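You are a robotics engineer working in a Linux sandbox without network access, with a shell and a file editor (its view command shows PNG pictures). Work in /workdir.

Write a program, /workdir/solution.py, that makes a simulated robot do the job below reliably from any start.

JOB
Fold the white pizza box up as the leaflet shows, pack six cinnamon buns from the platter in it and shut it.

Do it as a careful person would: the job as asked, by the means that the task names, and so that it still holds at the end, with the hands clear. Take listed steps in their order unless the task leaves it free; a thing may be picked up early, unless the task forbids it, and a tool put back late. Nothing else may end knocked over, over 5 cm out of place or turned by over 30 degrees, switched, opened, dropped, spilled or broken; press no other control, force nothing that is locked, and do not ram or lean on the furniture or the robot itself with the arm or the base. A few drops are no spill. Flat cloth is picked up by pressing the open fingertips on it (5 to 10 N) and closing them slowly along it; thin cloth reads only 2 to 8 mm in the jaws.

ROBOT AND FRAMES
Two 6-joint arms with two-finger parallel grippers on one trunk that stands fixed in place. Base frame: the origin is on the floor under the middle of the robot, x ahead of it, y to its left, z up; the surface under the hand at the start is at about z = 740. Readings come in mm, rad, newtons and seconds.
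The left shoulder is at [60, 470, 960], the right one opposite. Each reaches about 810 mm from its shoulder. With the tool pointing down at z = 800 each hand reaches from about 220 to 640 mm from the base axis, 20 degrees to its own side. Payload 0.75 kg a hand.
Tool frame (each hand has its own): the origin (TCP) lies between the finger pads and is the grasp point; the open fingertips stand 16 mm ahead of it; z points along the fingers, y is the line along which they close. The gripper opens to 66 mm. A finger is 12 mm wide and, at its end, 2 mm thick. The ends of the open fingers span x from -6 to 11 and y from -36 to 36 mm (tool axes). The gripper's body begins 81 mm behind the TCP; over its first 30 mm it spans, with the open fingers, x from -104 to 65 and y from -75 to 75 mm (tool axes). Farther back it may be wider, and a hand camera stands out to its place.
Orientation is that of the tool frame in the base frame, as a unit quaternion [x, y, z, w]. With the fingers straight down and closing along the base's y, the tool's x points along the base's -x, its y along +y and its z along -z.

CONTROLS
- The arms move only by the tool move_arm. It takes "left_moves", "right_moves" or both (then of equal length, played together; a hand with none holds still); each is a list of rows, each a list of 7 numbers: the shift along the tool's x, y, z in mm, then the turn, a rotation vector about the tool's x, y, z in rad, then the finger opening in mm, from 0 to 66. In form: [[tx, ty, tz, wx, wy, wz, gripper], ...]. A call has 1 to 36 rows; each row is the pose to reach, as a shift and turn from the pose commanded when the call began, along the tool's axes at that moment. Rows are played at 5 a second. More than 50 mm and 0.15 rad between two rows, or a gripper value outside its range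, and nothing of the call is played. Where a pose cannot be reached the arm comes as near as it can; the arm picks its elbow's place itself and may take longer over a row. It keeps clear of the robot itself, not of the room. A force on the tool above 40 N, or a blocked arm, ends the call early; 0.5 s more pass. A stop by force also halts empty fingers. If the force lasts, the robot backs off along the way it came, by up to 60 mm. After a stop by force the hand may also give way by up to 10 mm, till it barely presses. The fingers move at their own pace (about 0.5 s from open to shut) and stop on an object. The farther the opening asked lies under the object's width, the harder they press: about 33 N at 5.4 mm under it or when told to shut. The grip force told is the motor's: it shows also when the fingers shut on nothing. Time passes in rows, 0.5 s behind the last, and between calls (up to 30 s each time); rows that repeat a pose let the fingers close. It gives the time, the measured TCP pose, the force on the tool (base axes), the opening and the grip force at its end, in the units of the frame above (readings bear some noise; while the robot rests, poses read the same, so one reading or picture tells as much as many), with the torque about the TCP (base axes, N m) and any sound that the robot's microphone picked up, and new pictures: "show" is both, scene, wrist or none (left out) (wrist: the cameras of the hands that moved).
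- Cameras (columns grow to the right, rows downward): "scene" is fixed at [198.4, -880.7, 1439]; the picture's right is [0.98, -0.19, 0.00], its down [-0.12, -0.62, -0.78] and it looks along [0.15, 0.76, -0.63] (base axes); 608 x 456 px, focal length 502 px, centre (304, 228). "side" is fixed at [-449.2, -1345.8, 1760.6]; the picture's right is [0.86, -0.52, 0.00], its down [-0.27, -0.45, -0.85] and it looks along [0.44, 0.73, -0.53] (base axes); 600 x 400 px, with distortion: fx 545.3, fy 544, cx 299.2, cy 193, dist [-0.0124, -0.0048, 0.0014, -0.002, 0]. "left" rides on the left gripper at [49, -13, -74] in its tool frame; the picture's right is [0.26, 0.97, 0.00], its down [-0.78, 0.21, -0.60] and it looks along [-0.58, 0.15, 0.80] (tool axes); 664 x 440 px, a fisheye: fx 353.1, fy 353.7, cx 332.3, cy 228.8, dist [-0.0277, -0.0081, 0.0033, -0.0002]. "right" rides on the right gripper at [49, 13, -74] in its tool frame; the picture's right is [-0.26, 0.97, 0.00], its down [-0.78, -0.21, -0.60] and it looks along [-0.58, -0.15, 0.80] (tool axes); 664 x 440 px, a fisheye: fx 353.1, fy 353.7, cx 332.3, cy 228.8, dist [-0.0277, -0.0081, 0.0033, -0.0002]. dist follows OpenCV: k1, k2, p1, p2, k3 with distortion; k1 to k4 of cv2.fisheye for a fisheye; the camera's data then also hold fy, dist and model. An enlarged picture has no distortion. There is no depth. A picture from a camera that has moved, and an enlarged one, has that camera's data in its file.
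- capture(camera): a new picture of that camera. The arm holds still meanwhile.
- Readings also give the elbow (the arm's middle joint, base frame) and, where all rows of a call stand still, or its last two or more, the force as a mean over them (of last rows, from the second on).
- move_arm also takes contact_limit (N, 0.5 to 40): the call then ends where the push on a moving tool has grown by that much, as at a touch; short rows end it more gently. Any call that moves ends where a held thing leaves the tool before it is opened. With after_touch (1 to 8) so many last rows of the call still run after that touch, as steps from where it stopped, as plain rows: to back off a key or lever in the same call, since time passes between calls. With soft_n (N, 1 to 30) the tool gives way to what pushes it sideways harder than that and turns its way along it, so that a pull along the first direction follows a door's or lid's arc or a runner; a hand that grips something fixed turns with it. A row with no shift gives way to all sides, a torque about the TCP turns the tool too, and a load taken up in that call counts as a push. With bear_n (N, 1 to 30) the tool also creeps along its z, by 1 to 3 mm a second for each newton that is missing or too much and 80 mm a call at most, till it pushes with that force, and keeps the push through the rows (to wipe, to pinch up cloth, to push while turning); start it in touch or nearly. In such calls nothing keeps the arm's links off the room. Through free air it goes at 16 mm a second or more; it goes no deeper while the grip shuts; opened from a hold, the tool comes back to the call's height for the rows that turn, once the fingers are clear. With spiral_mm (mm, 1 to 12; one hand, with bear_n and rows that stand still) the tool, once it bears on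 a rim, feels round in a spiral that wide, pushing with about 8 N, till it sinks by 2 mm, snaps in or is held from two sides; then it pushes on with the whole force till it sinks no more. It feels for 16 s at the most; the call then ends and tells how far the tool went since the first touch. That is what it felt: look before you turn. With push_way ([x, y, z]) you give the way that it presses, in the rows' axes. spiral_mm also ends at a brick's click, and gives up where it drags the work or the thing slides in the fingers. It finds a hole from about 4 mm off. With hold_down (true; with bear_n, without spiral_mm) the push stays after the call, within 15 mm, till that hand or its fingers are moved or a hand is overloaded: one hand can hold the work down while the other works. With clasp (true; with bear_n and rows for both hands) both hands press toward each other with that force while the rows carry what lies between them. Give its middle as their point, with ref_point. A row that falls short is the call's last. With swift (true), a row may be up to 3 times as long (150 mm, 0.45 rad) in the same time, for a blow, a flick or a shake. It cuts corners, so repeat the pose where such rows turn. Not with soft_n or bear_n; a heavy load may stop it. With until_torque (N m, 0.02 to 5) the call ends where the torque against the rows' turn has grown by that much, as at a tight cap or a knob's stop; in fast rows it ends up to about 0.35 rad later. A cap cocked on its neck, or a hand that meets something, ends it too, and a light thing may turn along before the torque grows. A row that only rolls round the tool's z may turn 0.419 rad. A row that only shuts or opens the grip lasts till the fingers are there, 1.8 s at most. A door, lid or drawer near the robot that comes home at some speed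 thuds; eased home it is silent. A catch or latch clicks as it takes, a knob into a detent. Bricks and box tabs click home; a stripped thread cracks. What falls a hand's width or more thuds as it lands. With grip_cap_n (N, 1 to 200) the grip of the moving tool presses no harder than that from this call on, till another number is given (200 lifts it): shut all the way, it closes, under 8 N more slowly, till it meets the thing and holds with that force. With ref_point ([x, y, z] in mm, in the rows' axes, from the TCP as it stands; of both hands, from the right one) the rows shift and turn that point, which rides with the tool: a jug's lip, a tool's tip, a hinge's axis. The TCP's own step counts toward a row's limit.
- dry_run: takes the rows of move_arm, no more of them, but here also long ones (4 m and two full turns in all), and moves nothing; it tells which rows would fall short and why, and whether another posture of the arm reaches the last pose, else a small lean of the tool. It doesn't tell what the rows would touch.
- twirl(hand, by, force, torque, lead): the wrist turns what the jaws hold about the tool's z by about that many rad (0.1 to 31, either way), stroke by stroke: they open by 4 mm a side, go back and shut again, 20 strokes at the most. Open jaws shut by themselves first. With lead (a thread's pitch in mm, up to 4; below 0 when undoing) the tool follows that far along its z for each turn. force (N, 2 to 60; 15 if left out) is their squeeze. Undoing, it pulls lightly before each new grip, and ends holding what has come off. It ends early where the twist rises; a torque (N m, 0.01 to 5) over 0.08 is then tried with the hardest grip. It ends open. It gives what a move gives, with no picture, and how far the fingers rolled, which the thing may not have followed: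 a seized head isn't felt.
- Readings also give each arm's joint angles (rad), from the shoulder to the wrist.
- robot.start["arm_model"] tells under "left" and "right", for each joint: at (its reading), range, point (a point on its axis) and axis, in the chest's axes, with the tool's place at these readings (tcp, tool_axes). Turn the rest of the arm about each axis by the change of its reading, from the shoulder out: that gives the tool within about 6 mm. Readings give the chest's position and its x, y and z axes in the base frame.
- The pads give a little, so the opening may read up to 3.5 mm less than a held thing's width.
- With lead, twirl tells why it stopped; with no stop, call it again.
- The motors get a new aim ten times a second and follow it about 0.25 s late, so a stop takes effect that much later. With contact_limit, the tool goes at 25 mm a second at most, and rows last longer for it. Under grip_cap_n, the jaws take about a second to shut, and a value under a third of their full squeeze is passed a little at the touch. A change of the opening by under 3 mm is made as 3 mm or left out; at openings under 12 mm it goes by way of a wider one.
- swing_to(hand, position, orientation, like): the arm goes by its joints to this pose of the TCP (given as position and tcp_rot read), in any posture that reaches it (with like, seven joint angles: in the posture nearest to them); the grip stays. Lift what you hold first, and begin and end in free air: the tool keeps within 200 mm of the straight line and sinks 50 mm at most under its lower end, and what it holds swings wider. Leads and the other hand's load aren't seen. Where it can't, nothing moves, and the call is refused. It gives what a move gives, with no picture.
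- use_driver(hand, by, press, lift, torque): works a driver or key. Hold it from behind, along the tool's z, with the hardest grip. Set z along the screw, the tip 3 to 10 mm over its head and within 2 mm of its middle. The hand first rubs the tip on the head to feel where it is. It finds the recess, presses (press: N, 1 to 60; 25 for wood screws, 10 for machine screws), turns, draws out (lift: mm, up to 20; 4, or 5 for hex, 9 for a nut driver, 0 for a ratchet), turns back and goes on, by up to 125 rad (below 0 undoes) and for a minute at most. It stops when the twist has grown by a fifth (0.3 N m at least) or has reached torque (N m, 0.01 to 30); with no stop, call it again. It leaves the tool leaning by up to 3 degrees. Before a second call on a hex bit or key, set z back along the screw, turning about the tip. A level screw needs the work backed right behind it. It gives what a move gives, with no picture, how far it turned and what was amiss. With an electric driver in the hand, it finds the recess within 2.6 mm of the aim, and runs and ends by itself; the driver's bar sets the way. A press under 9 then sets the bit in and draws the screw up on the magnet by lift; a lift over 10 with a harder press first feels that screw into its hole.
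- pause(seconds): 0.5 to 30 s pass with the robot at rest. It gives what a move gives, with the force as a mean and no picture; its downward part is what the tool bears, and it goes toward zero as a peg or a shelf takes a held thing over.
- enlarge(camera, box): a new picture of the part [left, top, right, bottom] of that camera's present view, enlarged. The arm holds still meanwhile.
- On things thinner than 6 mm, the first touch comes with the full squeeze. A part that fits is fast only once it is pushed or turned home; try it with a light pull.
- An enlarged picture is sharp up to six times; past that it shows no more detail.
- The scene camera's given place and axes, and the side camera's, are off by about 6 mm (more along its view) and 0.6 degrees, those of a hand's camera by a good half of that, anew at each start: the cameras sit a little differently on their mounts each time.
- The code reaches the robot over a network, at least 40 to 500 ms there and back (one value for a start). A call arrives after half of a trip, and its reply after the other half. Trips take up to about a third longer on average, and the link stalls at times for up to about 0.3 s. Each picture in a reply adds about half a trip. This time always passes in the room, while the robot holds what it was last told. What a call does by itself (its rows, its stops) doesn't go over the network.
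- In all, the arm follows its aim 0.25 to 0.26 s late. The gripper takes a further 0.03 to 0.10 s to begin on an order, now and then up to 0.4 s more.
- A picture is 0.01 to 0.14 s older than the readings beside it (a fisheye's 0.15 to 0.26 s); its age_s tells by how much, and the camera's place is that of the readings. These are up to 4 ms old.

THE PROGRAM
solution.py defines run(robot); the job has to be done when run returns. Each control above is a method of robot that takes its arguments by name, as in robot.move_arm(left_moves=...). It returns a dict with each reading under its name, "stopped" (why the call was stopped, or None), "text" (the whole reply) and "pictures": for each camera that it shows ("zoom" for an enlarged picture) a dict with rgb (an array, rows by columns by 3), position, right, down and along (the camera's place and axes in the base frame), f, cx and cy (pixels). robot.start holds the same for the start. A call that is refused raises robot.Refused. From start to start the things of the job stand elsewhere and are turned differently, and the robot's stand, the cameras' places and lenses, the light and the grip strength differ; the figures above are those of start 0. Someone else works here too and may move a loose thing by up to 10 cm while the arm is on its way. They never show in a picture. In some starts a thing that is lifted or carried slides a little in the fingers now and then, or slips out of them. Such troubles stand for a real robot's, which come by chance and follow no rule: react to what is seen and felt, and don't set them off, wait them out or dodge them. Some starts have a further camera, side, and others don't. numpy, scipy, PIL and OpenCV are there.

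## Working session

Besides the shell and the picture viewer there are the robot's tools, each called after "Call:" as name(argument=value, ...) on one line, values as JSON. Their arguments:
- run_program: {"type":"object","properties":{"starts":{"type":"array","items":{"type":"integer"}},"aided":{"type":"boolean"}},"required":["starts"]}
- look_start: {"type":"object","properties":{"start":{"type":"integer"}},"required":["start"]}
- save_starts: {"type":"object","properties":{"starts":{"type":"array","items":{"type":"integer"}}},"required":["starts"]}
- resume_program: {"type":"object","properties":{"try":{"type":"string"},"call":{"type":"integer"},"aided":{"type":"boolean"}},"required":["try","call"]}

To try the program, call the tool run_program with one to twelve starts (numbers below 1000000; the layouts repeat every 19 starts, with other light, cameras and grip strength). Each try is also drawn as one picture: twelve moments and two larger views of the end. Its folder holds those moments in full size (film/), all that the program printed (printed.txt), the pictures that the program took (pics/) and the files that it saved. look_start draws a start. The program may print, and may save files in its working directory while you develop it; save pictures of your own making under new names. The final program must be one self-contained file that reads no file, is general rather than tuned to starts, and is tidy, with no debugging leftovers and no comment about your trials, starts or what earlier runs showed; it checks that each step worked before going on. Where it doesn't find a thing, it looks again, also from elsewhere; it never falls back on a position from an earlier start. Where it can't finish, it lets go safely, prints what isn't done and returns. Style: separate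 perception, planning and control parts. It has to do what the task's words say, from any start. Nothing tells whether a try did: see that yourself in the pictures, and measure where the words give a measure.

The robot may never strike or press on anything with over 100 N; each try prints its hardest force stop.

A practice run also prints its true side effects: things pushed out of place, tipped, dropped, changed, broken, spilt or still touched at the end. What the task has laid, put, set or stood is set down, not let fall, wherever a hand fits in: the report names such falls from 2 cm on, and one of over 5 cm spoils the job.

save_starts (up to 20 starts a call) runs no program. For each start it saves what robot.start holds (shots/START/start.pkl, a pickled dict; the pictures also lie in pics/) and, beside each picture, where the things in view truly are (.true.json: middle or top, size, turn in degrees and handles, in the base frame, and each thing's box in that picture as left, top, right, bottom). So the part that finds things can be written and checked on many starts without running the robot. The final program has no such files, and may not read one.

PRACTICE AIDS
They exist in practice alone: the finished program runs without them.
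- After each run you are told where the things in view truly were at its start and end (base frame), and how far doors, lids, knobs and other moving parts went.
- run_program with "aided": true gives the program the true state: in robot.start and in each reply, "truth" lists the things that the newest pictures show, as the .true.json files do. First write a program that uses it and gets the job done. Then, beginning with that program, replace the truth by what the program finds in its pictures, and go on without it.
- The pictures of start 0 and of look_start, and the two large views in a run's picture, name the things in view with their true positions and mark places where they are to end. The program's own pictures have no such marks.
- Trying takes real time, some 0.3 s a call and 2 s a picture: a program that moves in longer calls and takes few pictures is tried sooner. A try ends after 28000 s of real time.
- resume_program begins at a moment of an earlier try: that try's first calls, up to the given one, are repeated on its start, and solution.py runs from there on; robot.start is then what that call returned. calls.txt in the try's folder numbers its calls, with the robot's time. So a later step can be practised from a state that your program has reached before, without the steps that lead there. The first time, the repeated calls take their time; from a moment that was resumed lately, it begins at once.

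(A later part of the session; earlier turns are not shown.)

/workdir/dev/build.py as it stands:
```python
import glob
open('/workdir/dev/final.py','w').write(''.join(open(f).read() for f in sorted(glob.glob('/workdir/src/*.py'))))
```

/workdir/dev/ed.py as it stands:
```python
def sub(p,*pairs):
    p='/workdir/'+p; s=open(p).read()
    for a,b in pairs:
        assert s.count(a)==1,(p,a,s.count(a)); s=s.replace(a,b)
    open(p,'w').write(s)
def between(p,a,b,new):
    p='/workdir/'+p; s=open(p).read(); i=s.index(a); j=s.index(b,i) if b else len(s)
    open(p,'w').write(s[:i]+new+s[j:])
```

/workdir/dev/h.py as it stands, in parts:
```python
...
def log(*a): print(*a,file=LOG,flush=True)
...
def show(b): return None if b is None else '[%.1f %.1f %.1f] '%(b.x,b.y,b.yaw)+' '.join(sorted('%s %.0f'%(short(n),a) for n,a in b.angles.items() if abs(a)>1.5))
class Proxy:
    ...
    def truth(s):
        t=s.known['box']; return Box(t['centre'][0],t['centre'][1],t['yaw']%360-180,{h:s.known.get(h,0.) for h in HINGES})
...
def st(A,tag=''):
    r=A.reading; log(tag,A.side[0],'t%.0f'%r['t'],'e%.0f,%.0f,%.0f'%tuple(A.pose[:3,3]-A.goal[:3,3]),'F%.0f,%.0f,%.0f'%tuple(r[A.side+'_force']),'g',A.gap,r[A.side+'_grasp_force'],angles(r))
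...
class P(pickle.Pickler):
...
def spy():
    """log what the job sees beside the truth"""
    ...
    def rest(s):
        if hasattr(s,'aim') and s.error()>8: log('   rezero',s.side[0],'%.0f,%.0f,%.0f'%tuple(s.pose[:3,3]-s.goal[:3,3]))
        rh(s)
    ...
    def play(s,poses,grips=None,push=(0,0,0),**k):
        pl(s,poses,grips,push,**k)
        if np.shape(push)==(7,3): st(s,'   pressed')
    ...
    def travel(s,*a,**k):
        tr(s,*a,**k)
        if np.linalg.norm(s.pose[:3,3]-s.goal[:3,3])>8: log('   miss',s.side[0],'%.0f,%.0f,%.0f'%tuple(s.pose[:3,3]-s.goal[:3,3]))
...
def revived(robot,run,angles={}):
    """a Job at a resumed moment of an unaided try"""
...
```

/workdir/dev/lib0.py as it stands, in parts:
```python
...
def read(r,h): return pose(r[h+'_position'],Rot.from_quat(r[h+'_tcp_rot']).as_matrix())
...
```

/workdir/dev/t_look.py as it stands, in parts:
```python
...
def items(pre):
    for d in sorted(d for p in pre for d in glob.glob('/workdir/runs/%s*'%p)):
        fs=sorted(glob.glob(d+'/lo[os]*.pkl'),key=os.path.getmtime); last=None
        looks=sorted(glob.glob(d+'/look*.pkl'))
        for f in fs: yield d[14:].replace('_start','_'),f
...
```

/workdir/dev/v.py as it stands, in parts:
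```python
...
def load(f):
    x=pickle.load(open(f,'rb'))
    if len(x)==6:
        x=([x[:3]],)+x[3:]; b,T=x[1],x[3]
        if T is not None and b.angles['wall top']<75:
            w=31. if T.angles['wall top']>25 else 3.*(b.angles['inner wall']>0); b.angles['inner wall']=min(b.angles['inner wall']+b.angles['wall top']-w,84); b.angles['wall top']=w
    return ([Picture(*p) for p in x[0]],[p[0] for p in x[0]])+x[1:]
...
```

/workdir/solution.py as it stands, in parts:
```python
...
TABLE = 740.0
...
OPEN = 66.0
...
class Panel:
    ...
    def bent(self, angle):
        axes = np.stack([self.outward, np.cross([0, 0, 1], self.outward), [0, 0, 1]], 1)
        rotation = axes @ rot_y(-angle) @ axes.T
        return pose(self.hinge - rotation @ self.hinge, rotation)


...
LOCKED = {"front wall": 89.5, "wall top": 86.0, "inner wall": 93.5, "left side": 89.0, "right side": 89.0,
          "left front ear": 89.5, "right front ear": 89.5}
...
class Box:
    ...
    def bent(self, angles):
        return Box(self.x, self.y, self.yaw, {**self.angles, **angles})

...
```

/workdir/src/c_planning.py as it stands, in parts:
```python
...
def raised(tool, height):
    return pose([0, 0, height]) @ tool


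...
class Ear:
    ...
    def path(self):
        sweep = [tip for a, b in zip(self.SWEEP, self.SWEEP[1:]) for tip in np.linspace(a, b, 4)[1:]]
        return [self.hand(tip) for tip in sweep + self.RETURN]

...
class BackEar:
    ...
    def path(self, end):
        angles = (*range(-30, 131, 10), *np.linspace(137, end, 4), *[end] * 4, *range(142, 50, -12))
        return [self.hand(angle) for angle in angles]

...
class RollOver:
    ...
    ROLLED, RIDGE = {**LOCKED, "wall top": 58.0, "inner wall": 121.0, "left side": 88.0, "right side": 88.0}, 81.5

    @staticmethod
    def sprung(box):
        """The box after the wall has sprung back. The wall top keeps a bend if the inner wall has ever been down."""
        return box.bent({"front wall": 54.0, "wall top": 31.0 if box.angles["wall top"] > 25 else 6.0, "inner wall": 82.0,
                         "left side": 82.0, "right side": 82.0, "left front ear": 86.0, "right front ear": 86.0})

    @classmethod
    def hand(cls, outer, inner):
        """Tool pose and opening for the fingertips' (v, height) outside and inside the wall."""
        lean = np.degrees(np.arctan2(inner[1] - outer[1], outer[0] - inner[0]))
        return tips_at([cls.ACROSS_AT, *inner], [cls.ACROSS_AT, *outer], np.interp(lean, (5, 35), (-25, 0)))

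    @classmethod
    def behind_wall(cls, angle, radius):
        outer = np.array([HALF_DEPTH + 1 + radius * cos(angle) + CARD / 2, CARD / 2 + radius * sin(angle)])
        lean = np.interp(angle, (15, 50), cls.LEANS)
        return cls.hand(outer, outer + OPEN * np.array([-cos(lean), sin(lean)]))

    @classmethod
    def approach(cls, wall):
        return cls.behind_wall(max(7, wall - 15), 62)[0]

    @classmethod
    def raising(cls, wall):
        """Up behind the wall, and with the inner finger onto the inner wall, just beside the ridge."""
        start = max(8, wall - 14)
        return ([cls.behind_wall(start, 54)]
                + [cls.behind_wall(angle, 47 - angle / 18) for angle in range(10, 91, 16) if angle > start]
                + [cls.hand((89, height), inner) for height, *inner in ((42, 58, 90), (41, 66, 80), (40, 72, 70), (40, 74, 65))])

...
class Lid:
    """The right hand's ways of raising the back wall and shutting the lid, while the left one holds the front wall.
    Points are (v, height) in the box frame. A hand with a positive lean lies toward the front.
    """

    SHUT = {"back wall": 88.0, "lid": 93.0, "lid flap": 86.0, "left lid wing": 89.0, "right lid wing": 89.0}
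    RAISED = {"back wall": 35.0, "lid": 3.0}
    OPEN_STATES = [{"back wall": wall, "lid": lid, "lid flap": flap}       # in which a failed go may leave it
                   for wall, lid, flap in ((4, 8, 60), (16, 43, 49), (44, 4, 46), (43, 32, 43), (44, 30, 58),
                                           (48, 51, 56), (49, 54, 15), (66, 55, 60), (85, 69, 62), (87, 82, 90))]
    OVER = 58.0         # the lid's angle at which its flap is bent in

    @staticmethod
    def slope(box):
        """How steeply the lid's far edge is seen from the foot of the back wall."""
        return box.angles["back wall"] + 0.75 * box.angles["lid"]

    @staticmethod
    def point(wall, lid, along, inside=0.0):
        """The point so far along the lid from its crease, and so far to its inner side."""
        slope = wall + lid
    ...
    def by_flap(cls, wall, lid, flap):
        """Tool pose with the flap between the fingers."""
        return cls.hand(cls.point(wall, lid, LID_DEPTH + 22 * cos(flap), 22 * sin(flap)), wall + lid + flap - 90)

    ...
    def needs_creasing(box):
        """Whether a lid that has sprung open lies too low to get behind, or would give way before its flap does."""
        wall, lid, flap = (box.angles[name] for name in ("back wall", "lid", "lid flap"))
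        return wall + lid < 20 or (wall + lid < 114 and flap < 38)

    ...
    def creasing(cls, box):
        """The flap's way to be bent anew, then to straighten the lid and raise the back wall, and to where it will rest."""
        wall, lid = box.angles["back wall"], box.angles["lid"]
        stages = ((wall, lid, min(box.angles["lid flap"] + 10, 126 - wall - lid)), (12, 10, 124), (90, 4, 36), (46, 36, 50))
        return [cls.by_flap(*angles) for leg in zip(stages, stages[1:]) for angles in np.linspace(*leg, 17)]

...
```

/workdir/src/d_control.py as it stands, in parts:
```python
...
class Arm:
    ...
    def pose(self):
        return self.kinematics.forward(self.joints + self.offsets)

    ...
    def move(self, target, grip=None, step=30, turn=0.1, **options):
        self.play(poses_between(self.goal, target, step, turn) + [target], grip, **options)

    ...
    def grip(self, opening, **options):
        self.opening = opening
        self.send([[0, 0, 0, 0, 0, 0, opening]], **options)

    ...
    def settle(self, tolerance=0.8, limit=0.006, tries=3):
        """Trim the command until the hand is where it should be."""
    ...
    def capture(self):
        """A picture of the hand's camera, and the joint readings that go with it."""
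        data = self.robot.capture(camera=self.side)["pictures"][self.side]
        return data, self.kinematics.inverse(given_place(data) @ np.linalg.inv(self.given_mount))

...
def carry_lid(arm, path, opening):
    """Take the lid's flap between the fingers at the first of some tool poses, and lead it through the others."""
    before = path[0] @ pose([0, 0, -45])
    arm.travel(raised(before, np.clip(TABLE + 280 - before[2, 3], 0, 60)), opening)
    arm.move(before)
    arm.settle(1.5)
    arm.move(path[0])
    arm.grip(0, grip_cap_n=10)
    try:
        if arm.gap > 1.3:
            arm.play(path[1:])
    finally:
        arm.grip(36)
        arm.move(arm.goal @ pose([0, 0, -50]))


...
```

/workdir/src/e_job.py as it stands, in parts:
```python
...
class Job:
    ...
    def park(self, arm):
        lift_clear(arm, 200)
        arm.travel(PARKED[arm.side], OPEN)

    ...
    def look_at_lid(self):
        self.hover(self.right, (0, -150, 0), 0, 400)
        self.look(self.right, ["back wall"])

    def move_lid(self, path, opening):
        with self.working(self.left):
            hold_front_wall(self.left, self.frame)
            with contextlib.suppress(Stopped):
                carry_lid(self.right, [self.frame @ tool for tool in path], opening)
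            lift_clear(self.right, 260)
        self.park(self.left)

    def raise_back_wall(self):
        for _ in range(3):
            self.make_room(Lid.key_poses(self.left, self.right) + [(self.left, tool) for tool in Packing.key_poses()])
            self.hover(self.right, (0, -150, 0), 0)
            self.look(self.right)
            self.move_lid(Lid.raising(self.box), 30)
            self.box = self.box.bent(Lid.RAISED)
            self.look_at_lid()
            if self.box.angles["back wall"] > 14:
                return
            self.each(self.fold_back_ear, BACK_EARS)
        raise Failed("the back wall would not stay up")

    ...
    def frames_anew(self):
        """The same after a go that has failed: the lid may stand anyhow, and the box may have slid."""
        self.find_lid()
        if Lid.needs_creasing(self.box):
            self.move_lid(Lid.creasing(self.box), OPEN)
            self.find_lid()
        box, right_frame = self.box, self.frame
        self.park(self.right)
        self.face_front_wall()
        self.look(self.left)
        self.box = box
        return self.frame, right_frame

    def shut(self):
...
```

```bash
cd /workdir && cat > /tmp/e.py <<'EOF'
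import sys; sys.path.insert(0,'dev')
from ed import *
s=open('src/c_planning.py').read()
a=s.index('    @classmethod\n    def raising(cls, box):\n        """The flap\'s way up'); b=s.index('    @classmethod\n    def from_behind')
s=s[:a]+'''    @classmethod
    def raising(cls, box):
        """The flap's way to be bent well over, then up until the back wall stands, and back to where it will rest."""
        wall, lid, flap = (box.angles[name] for name in ("back wall", "lid", "lid flap"))
        stages = np.array([(wall, lid, min(flap + 10, 126 - wall - lid)), (12, 10, cls.BEND), (20, 0, 55),
                           (90, 0, 37), (90, 10, 35), (50, min(lid, 36), 46)])
        return [cls.by_flap(*angles) for start, end in zip(stages, stages[1:])
                for angles in np.linspace(start, end, int(abs(end - start).max() / 5) + 2)]

    @staticmethod
    def needs_raising(box):
        """Whether a lid that has sprung open lies too low to get behind, or would give way before its flap does."""
        wall, lid, flap = (box.angles[name] for name in ("back wall", "lid", "lid flap"))
        return wall + lid < 20 or (wall + lid < 114 and flap < 47)

'''+s[b:]
s=s.replace('''    OVER = 58.0         # the lid's angle at which its flap is bent in
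''','''    OVER = 58.0         # the lid's angle at which its flap is bent in
    BEND = 124.0        # how far the hand turns the flap beforehand, so that it then bends more readily than the lid
''')
open('src/c_planning.py','w').write(s)
sub('src/e_job.py',
('''    def move_lid(self, path, opening):''','''    def lift_lid(self, opening):'''),
('''for tool in path], opening)''','''for tool in Lid.raising(self.box)], opening)'''),
('''self.move_lid(Lid.raising(self.box), 30)''','''self.lift_lid(30)'''),
('''Lid.needs_creasing(self.box)''','''Lid.needs_raising(self.box)'''),
('''self.move_lid(Lid.creasing(self.box), OPEN)''','''self.lift_lid(OPEN)'''))
sub('src/d_control.py',('''    arm.move(path[0])
    arm.grip(0, grip_cap_n=10)''','''    arm.move(path[0])
    arm.grip(0, grip_cap_n=16)'''))
EOF
python3 /tmp/e.py && python3 dev/build.py && cat > dev/x_shut314.py <<'EOF'
import sys; sys.path.insert(0,'/workdir/dev')
from h import *
spy()
def carry(arm,path,opening):
    before = path[0] @ pose([0, 0, -45])
    arm.travel(raised(before, np.clip(TABLE + 280 - before[2, 3], 0, 60)), opening); arm.move(before); arm.settle(1.5); arm.move(path[0]); arm.grip(0, grip_cap_n=16)
    for k in range(1,len(path),8): arm.play(path[k:k+8]); st(arm,'   row %d lean %.0f'%(k+7,np.degrees(np.arctan2(-arm.pose[1,2],-arm.pose[2,2]))))
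    arm.grip(36); arm.move(arm.goal @ pose([0, 0, -50])); st(arm,'  let go')
final.carry_lid=carry
def run(robot):
    st0=pickle.load(open('/workdir/shots/314/start.pkl','rb'))
    robot.start.setdefault('pictures',{})
    for k,v in st0['pictures'].items(): robot.start['pictures'].setdefault(k,v)
    J=revived(robot,'119_start314'); R=J.robot
    for c in ('scene','left'): log(c,angles(R.capture(camera=c)))
    common={**LOCKED,'left lid wing':90.,'right lid wing':90.,'left back ear':90.,'right back ear':90.,'back wall':26.,'lid':0.,'lid flap':42.}
    J.box=R.truth().bent({**common,**{k:v for k,v in R.known.items() if k in common}}); J.frame=J.box.frame
    try:
        J.park(J.left); J.look_at_lid(); J.lift_lid(OPEN); J.box=J.box.bent(Lid.RAISED); J.look_at_lid(); log(show(J.box)); J.park(J.right)
        J.shut()
    except Exception: log(traceback.format_exc())
EOF
cp dev/x_shut314.py solution.py
```

```text
(no output)
```

Call:
resume_program(try="119_start314", call=1040, aided=true)

```text
start 314: the program ran to its end; ended at 1807 s after 76 calls; force stops 0; side effects: none; picture: runs/122_start314/film.png
truly, at the start (base frame, mm): white pizza box middle [454.0, -242.0, 741.0], turned -172.0 degrees; cinnamon bun middle [320.0, 58.0, 762.0], turned 157.0 degrees; white pizza box inside top [454.0, -244.0, 743.0], turned -172.0 degrees; cinnamon bun middle [320.0, 142.0, 762.0], turned 90.0 degrees; cinnamon bun middle [490.0, 142.0, 762.0], turned -2.0 degrees; cinnamon bun middle [405.0, 142.0, 762.0], turned -136.0 degrees; cinnamon bun middle [490.0, 58.0, 762.0], turned 65.0 degrees; cinnamon bun middle [405.0, 58.0, 762.0], turned -69.0 degrees; white pizza box right front ear middle [311.0, -148.0, 741.0], turned to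 -0.0 degrees (shut 90.0, open 0.0); white pizza box right side middle [327.0, -260.0, 741.0], turned to 0.0 degrees (shut 90.0, open 0.0); platter middle [405.0, 100.0, 745.0], turned -90.0 degrees; white pizza box front wall middle [438.0, -130.0, 741.0], turned to -0.0 degrees (shut 90.0, open 0.0); white pizza box wall top middle [433.0, -100.0, 741.0], turned to -0.0 degrees (shut 90.0, open 0.0); white pizza box inner wall middle [429.0, -71.0, 741.0], turned to -0.0 degrees (shut 90.0, open 0.0); white pizza box right back ear middle [343.0, -371.0, 741.0], turned to 0.0 degrees (shut 90.0, open 0.0); white pizza box back wall middle [470.0, -354.0, 741.0], turned to -0.0 degrees (shut 90.0, open 0.0)
truly, at the end (base frame, mm): white pizza box middle [323.0, -70.0, 741.0], turned 180.0 degrees; cinnamon bun middle [382.0, -111.0, 755.0], turned 135.0 degrees; white pizza box inside top [323.0, -72.0, 743.0], turned 180.0 degrees; cinnamon bun middle [266.0, -109.0, 755.0], turned 179.0 degrees; cinnamon bun middle [319.0, -109.0, 755.0], turned -157.0 degrees; cinnamon bun middle [378.0, -42.0, 755.0], turned -64.0 degrees; cinnamon bun middle [265.0, -44.0, 755.0], turned -84.0 degrees; cinnamon bun middle [323.0, -45.0, 755.0], turned 63.0 degrees; white pizza box wall top middle [323.0, 13.0, 795.0], turned to 82.9 degrees (shut 90.0, open 0.0); white pizza box front wall middle [323.0, 17.0, 768.0], turned to 89.5 degrees (shut 90.0, open 0.0); white pizza box lid middle [323.0, -75.0, 794.0], turned to 90.0 degrees (shut 90.0, open 0.0); platter middle [405.0, 103.0, 745.0], turned -90.0 degrees; white pizza box lid flap middle [323.0, 6.0, 772.0], turned to 90.3 degrees (shut 90.0, open 0.0); white pizza box inner wall middle [323.0, 10.0, 769.0], turned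 to 96.3 degrees (shut 90.0, open 0.0); white pizza box back wall middle [323.0, -157.0, 768.0], turned to 90.3 degrees (shut 90.0, open 0.0); white pizza box left back ear middle [395.0, -154.0, 768.0], turned to 89.8 degrees (shut 90.0, open 0.0)
truly, parts that move: white pizza box right front ear turns from 90 (shut) to 0 (open) degrees: -0 at the start, -0 to 90.7 on the way, 89.6 at the end; white pizza box right side turns from 90 (shut) to 0 (open) degrees: 0 at the start, 0 to 88.9 on the way, 88.9 at the end; white pizza box front wall turns from 90 (shut) to 0 (open) degrees: -0 at the start, -0 to 90.5 on the way, 89.5 at the end; white pizza box wall top turns from 90 (shut) to 0 (open) degrees: -0 at the start, -0 to 83.6 on the way, 82.9 at the end; white pizza box inner wall turns from 90 (shut) to 0 (open) degrees: -0 at the start, -0 to 96.3 on the way, 96.3 at the end; white pizza box right back ear turns from 90 (shut) to 0 (open) degrees: 0 at the start, 0 to 90.1 on the way, 89.7 at the end; white pizza box back wall turns from 90 (shut) to 0 (open) degrees: -0 at the start, -0 to 90.5 on the way, 90.3 at the end; white pizza box left front ear turns from 90 (shut) to 0 (open) degrees: 89.6 at the start, 89.6 to 89.6 on the way, 89.6 at the end
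```

```bash
cd /workdir && cp dev/final_118.py solution.py; d=$(ls -d runs/12*_start314 | tail -1); echo $d; cut -c1-170 $d/log.txt | head -50
```

```text
runs/122_start314
scene [324 -88 741 0 t0] fw 90 iw 96 lf 41 lfe 90 ls 89 rbe 86 rs 89 wt 83
left [324 -88 741 0 t0] fw 90 iw 96 lf 41 lfe 90 ls 89 rbe 86 rs 89 wt 83
look 9 r t1688 [324 -88 0] d1,3,1 z0.5 a0.0,0.1 bw 28/29
   row 8 lean 25 r t1708 e1,-1,-1 F-6,-6,2 g 2.3 15.1 [324 -88 741 0 t0] fw 90 iw 96 lf 88 llw 94 rfe 91 rlw 90 wt 83
   row 16 lean 56 r t1710 e1,-6,-1 F-4,-9,6 g 2.2 14.9 [324 -88 741 0 t0] fw 90 iw 96 lf 125 llw 94 rfe 91 rlw 90 wt 83
   row 24 lean 16 r t1713 e1,0,-1 F6,4,-1 g 2.2 15.1 [324 -88 741 0 t0] fw 90 iw 96 lf 84 llw 94 ls 89 rfe 91 wt 83
   row 32 lean -12 r t1715 e-1,4,0 F-1,2,-2 g 2.2 14.8 [324 -89 742 0 t0] fw 90 iw 96 lf 50 llw 94 ls 89 rfe 90 wt 83
   row 40 lean 16 r t1717 e0,3,-2 F-8,-5,-5 g 2.2 15.0 [324 -89 742 0 t1] fw 90 iw 96 l 2 lf 41 llw 94 ls 89 rfe 91 wt 83
   row 48 lean 39 r t1719 e2,-2,-4 F-10,-15,-4 g 2.2 15.3 [325 -89 742 0 t0] fw 90 iw 96 l 6 lf 35 ls 89 rfe 90 rs 89 wt 83
  OOR 24 right hand out of reach, approached as far as the arm can:row 2 (row 2: joint 5 at its end (1 is at the shoulder); short by 11.0 mm and 0.035 rad)
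  OOR 25 right hand out of reach, approached as far as the arm can:row 1 (row 1: joint 5 at its end (1 is at the shoulder); short by 27.0 mm and 0.017 rad)
look 32 r t1730 [324 -74 1] d-1,3,1 z0.7 a0.0,0.1 bw 29/31
[323.4 -70.9 1.5] bw 29 fw 90 iw 96 lbe 90 lf 51 lfe 90 llw 95 ls 89 rbe 86 rfe 90 rlw 90 rs 89 wt 83
   LOST 37
   miss l -2,5,10
look 40 l t1745 [324 -74 1] d-0,5,0 z1.0 a0.0,-0.0 
look 43 r t1749 [324 -74 1] d0,5,1 z0.4 a0.0,0.0 
    lead 56 to 118,175 L 121,175 121,175 R -36,86 -83,47 F1,-6 y-72 yaw0 bw 90 l 58 lf 52 t0
  swing_over None l t1776 e0,-0,-1 F1,1,-6 g 0.0 19.1 [323 -72 741 0 t0] bw 90 l 58 lbe 90 lf 52 llw 94 ls 89 rbe 90 rlw 90
  backstop uvh 1,-87,47 r t1773 e1,0,0 F-4,-10,5 g 61.5 1.1 [324 -74 741 1 t0] bw 90 fw 90 iw 96 l 57 lbe 90 lf 52 rfe 90 wt 84
    lead 57 to 74,152 L 75,152 42,182 R -36,86 -83,47 F9,2 y-72 yaw0 bw 90 l 58 lf 52 t0
    lead 59 to 72,126 L 74,125 41,154 R -37,86 -84,47 F7,4 y-71 yaw0 bw 90 l 58 lf 77 t0
  bend_flap 126.3429375023615 l t1781 e1,-0,-2 F-5,7,4 g 44.3 0.5 [323 -71 741 0 t0] bw 90 iw 96 l 58 lbe 90 lf 77 llw 94 rbe 90 wt 83
    lead 60 to 72,100 L 72,101 39,131 R -37,86 -84,47 F-0,5 y-71 yaw0 bw 90 l 58 lf 101 t0
    lead 61 to 72,82 L 74,83 51,103 R -37,86 -84,47 F2,5 y-71 yaw0 bw 90 l 70 lf 106 t0
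    lead 62 to 72,66 L 75,66 52,87 R -37,86 -84,47 F2,5 y-71 yaw0 bw 90 l 77 lf 109 t0
    lead 63 to 74,66 L 78,67 48,77 R -37,86 -84,47 F16,4 y-71 yaw0 bw 90 l 81 lf 106 t0
    lead 64 to 46,77 L 100,58 46,78 R -37,86 -84,47 F-12,-3 y-71 yaw0 bw 90 l 81 lf 96 t0
  tuck True l t1789 e-1,-2,0 F5,-12,-3 g 57.8 0.5 [323 -71 741 0 t0] bw 90 fw 90 iw 96 l 81 lbe 90 lf 96 rbe 90 wt 83
    lead 65 to 48,67 L 103,46 48,66 R -38,86 -85,47 F-2,5 y-70 yaw0 bw 90 l 86 lf 94 t0
    lead 66 to 50,62 L 104,42 49,62 R -38,86 -85,47 F-3,4 y-70 yaw0 bw 90 l 87 lf 93 t0
    lead 69 to 50,58 L 104,37 50,56 R -62,192 -109,153 F-1,4 y-70 yaw0 bw 90 l 90 lf 90 t0
  press_home None l t1796 e2,-1,-0 F0,-1,-7 g 57.7 0.1 [323 -70 741 0 t0] fw 90 iw 96 l 90 lf 90 llw 94 ls 89 rfe 90 wt 83
is_shut True 91+83 [323 -70 741 0 t0] bw 90 fw 90 iw 96 l 90 lbe 90 lf 90 wt 83
```

```bash
cd /workdir && wc -l src/*.py && diff <(cat dev/final_118.py) dev/final.py; cmp solution.py dev/final_118.py && echo same
```

```text
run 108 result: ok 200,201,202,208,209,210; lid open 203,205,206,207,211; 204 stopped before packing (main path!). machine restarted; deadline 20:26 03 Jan
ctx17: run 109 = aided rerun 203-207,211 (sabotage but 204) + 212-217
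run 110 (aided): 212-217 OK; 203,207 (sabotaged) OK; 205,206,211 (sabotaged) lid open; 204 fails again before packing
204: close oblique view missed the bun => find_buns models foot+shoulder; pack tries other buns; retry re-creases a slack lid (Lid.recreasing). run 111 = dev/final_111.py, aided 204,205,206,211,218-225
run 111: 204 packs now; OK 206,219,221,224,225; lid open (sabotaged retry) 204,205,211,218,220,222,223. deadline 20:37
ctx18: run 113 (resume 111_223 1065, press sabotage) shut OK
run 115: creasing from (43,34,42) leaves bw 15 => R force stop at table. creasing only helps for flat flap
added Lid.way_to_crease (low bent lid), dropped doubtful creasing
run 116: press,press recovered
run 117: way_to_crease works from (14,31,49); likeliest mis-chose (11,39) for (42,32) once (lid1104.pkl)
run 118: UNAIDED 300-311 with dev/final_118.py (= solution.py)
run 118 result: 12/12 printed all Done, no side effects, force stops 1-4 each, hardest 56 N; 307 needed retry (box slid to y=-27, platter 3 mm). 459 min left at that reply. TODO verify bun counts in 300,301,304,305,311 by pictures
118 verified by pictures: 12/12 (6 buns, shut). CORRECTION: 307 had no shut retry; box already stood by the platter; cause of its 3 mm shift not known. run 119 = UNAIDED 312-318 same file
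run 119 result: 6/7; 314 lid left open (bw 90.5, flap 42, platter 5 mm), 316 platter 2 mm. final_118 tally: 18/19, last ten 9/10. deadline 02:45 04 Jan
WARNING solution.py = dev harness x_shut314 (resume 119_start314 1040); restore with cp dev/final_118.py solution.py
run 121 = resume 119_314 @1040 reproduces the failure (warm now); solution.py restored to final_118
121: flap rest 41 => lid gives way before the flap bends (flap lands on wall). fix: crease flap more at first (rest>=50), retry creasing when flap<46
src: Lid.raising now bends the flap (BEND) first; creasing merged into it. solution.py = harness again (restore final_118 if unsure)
   326 src/a_geometry.py
   448 src/b_perception.py
   475 src/c_planning.py
   612 src/d_control.py
   480 src/e_job.py
  2341 total
1004a1005
>     BEND = 124.0        # how far the hand turns the flap beforehand, so that it then bends more readily than the lid
1029,1032c1030,1035
<         """The flap's way up until the back wall stands, and back to where it will rest."""
<         bends = (box.angles["lid flap"] + 10, 35)
<         return [cls.by_flap(min(slope, 90), max(slope - 90, 0), np.interp(slope, (0, 100), bends))
<                 for slope in (*np.arange(cls.slope(box), 98, 5), *range(100, 44, -7))]
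---
>         """The flap's way to be bent well over, then up until the back wall stands, and back to where it will rest."""
>         wall, lid, flap = (box.angles[name] for name in ("back wall", "lid", "lid flap"))
>         stages = np.array([(wall, lid, min(flap + 10, 126 - wall - lid)), (12, 10, cls.BEND), (20, 0, 55),
>                            (90, 0, 37), (90, 10, 35), (50, min(lid, 36), 46)])
>         return [cls.by_flap(*angles) for start, end in zip(stages, stages[1:])
>                 for angles in np.linspace(start, end, int(abs(end - start).max() / 5) + 2)]
1035c1038
<     def needs_creasing(box):
---
>     def needs_raising(box):
1038,1045c1041
<         return wall + lid < 20 or (wall + lid < 114 and flap < 38)
< 
<     @classmethod
<     def creasing(cls, box):
<         """The flap's way to be bent anew, then to straighten the lid and raise the back wall, and to where it will rest."""
<         wall, lid = box.angles["back wall"], box.angles["lid"]
<         stages = ((wall, lid, min(box.angles["lid flap"] + 10, 126 - wall - lid)), (12, 10, 124), (90, 4, 36), (46, 36, 50))
<         return [cls.by_flap(*angles) for leg in zip(stages, stages[1:]) for angles in np.linspace(*leg, 17)]
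---
>         return wall + lid < 20 or (wall + lid < 114 and flap < 47)
1730c1726
<     arm.grip(0, grip_cap_n=10)
---
>     arm.grip(0, grip_cap_n=16)
2161c2157
<     def move_lid(self, path, opening):
---
>     def lift_lid(self, opening):
2165c2161
<                 carry_lid(self.right, [self.frame @ tool for tool in path], opening)
---
>                 carry_lid(self.right, [self.frame @ tool for tool in Lid.raising(self.box)], opening)
2174c2170
<             self.move_lid(Lid.raising(self.box), 30)
---
>             self.lift_lid(30)
2313,2314c2309,2310
<         if Lid.needs_creasing(self.box):
<             self.move_lid(Lid.creasing(self.box), OPEN)
---
>         if Lid.needs_raising(self.box):
>             self.lift_lid(OPEN)
same
```

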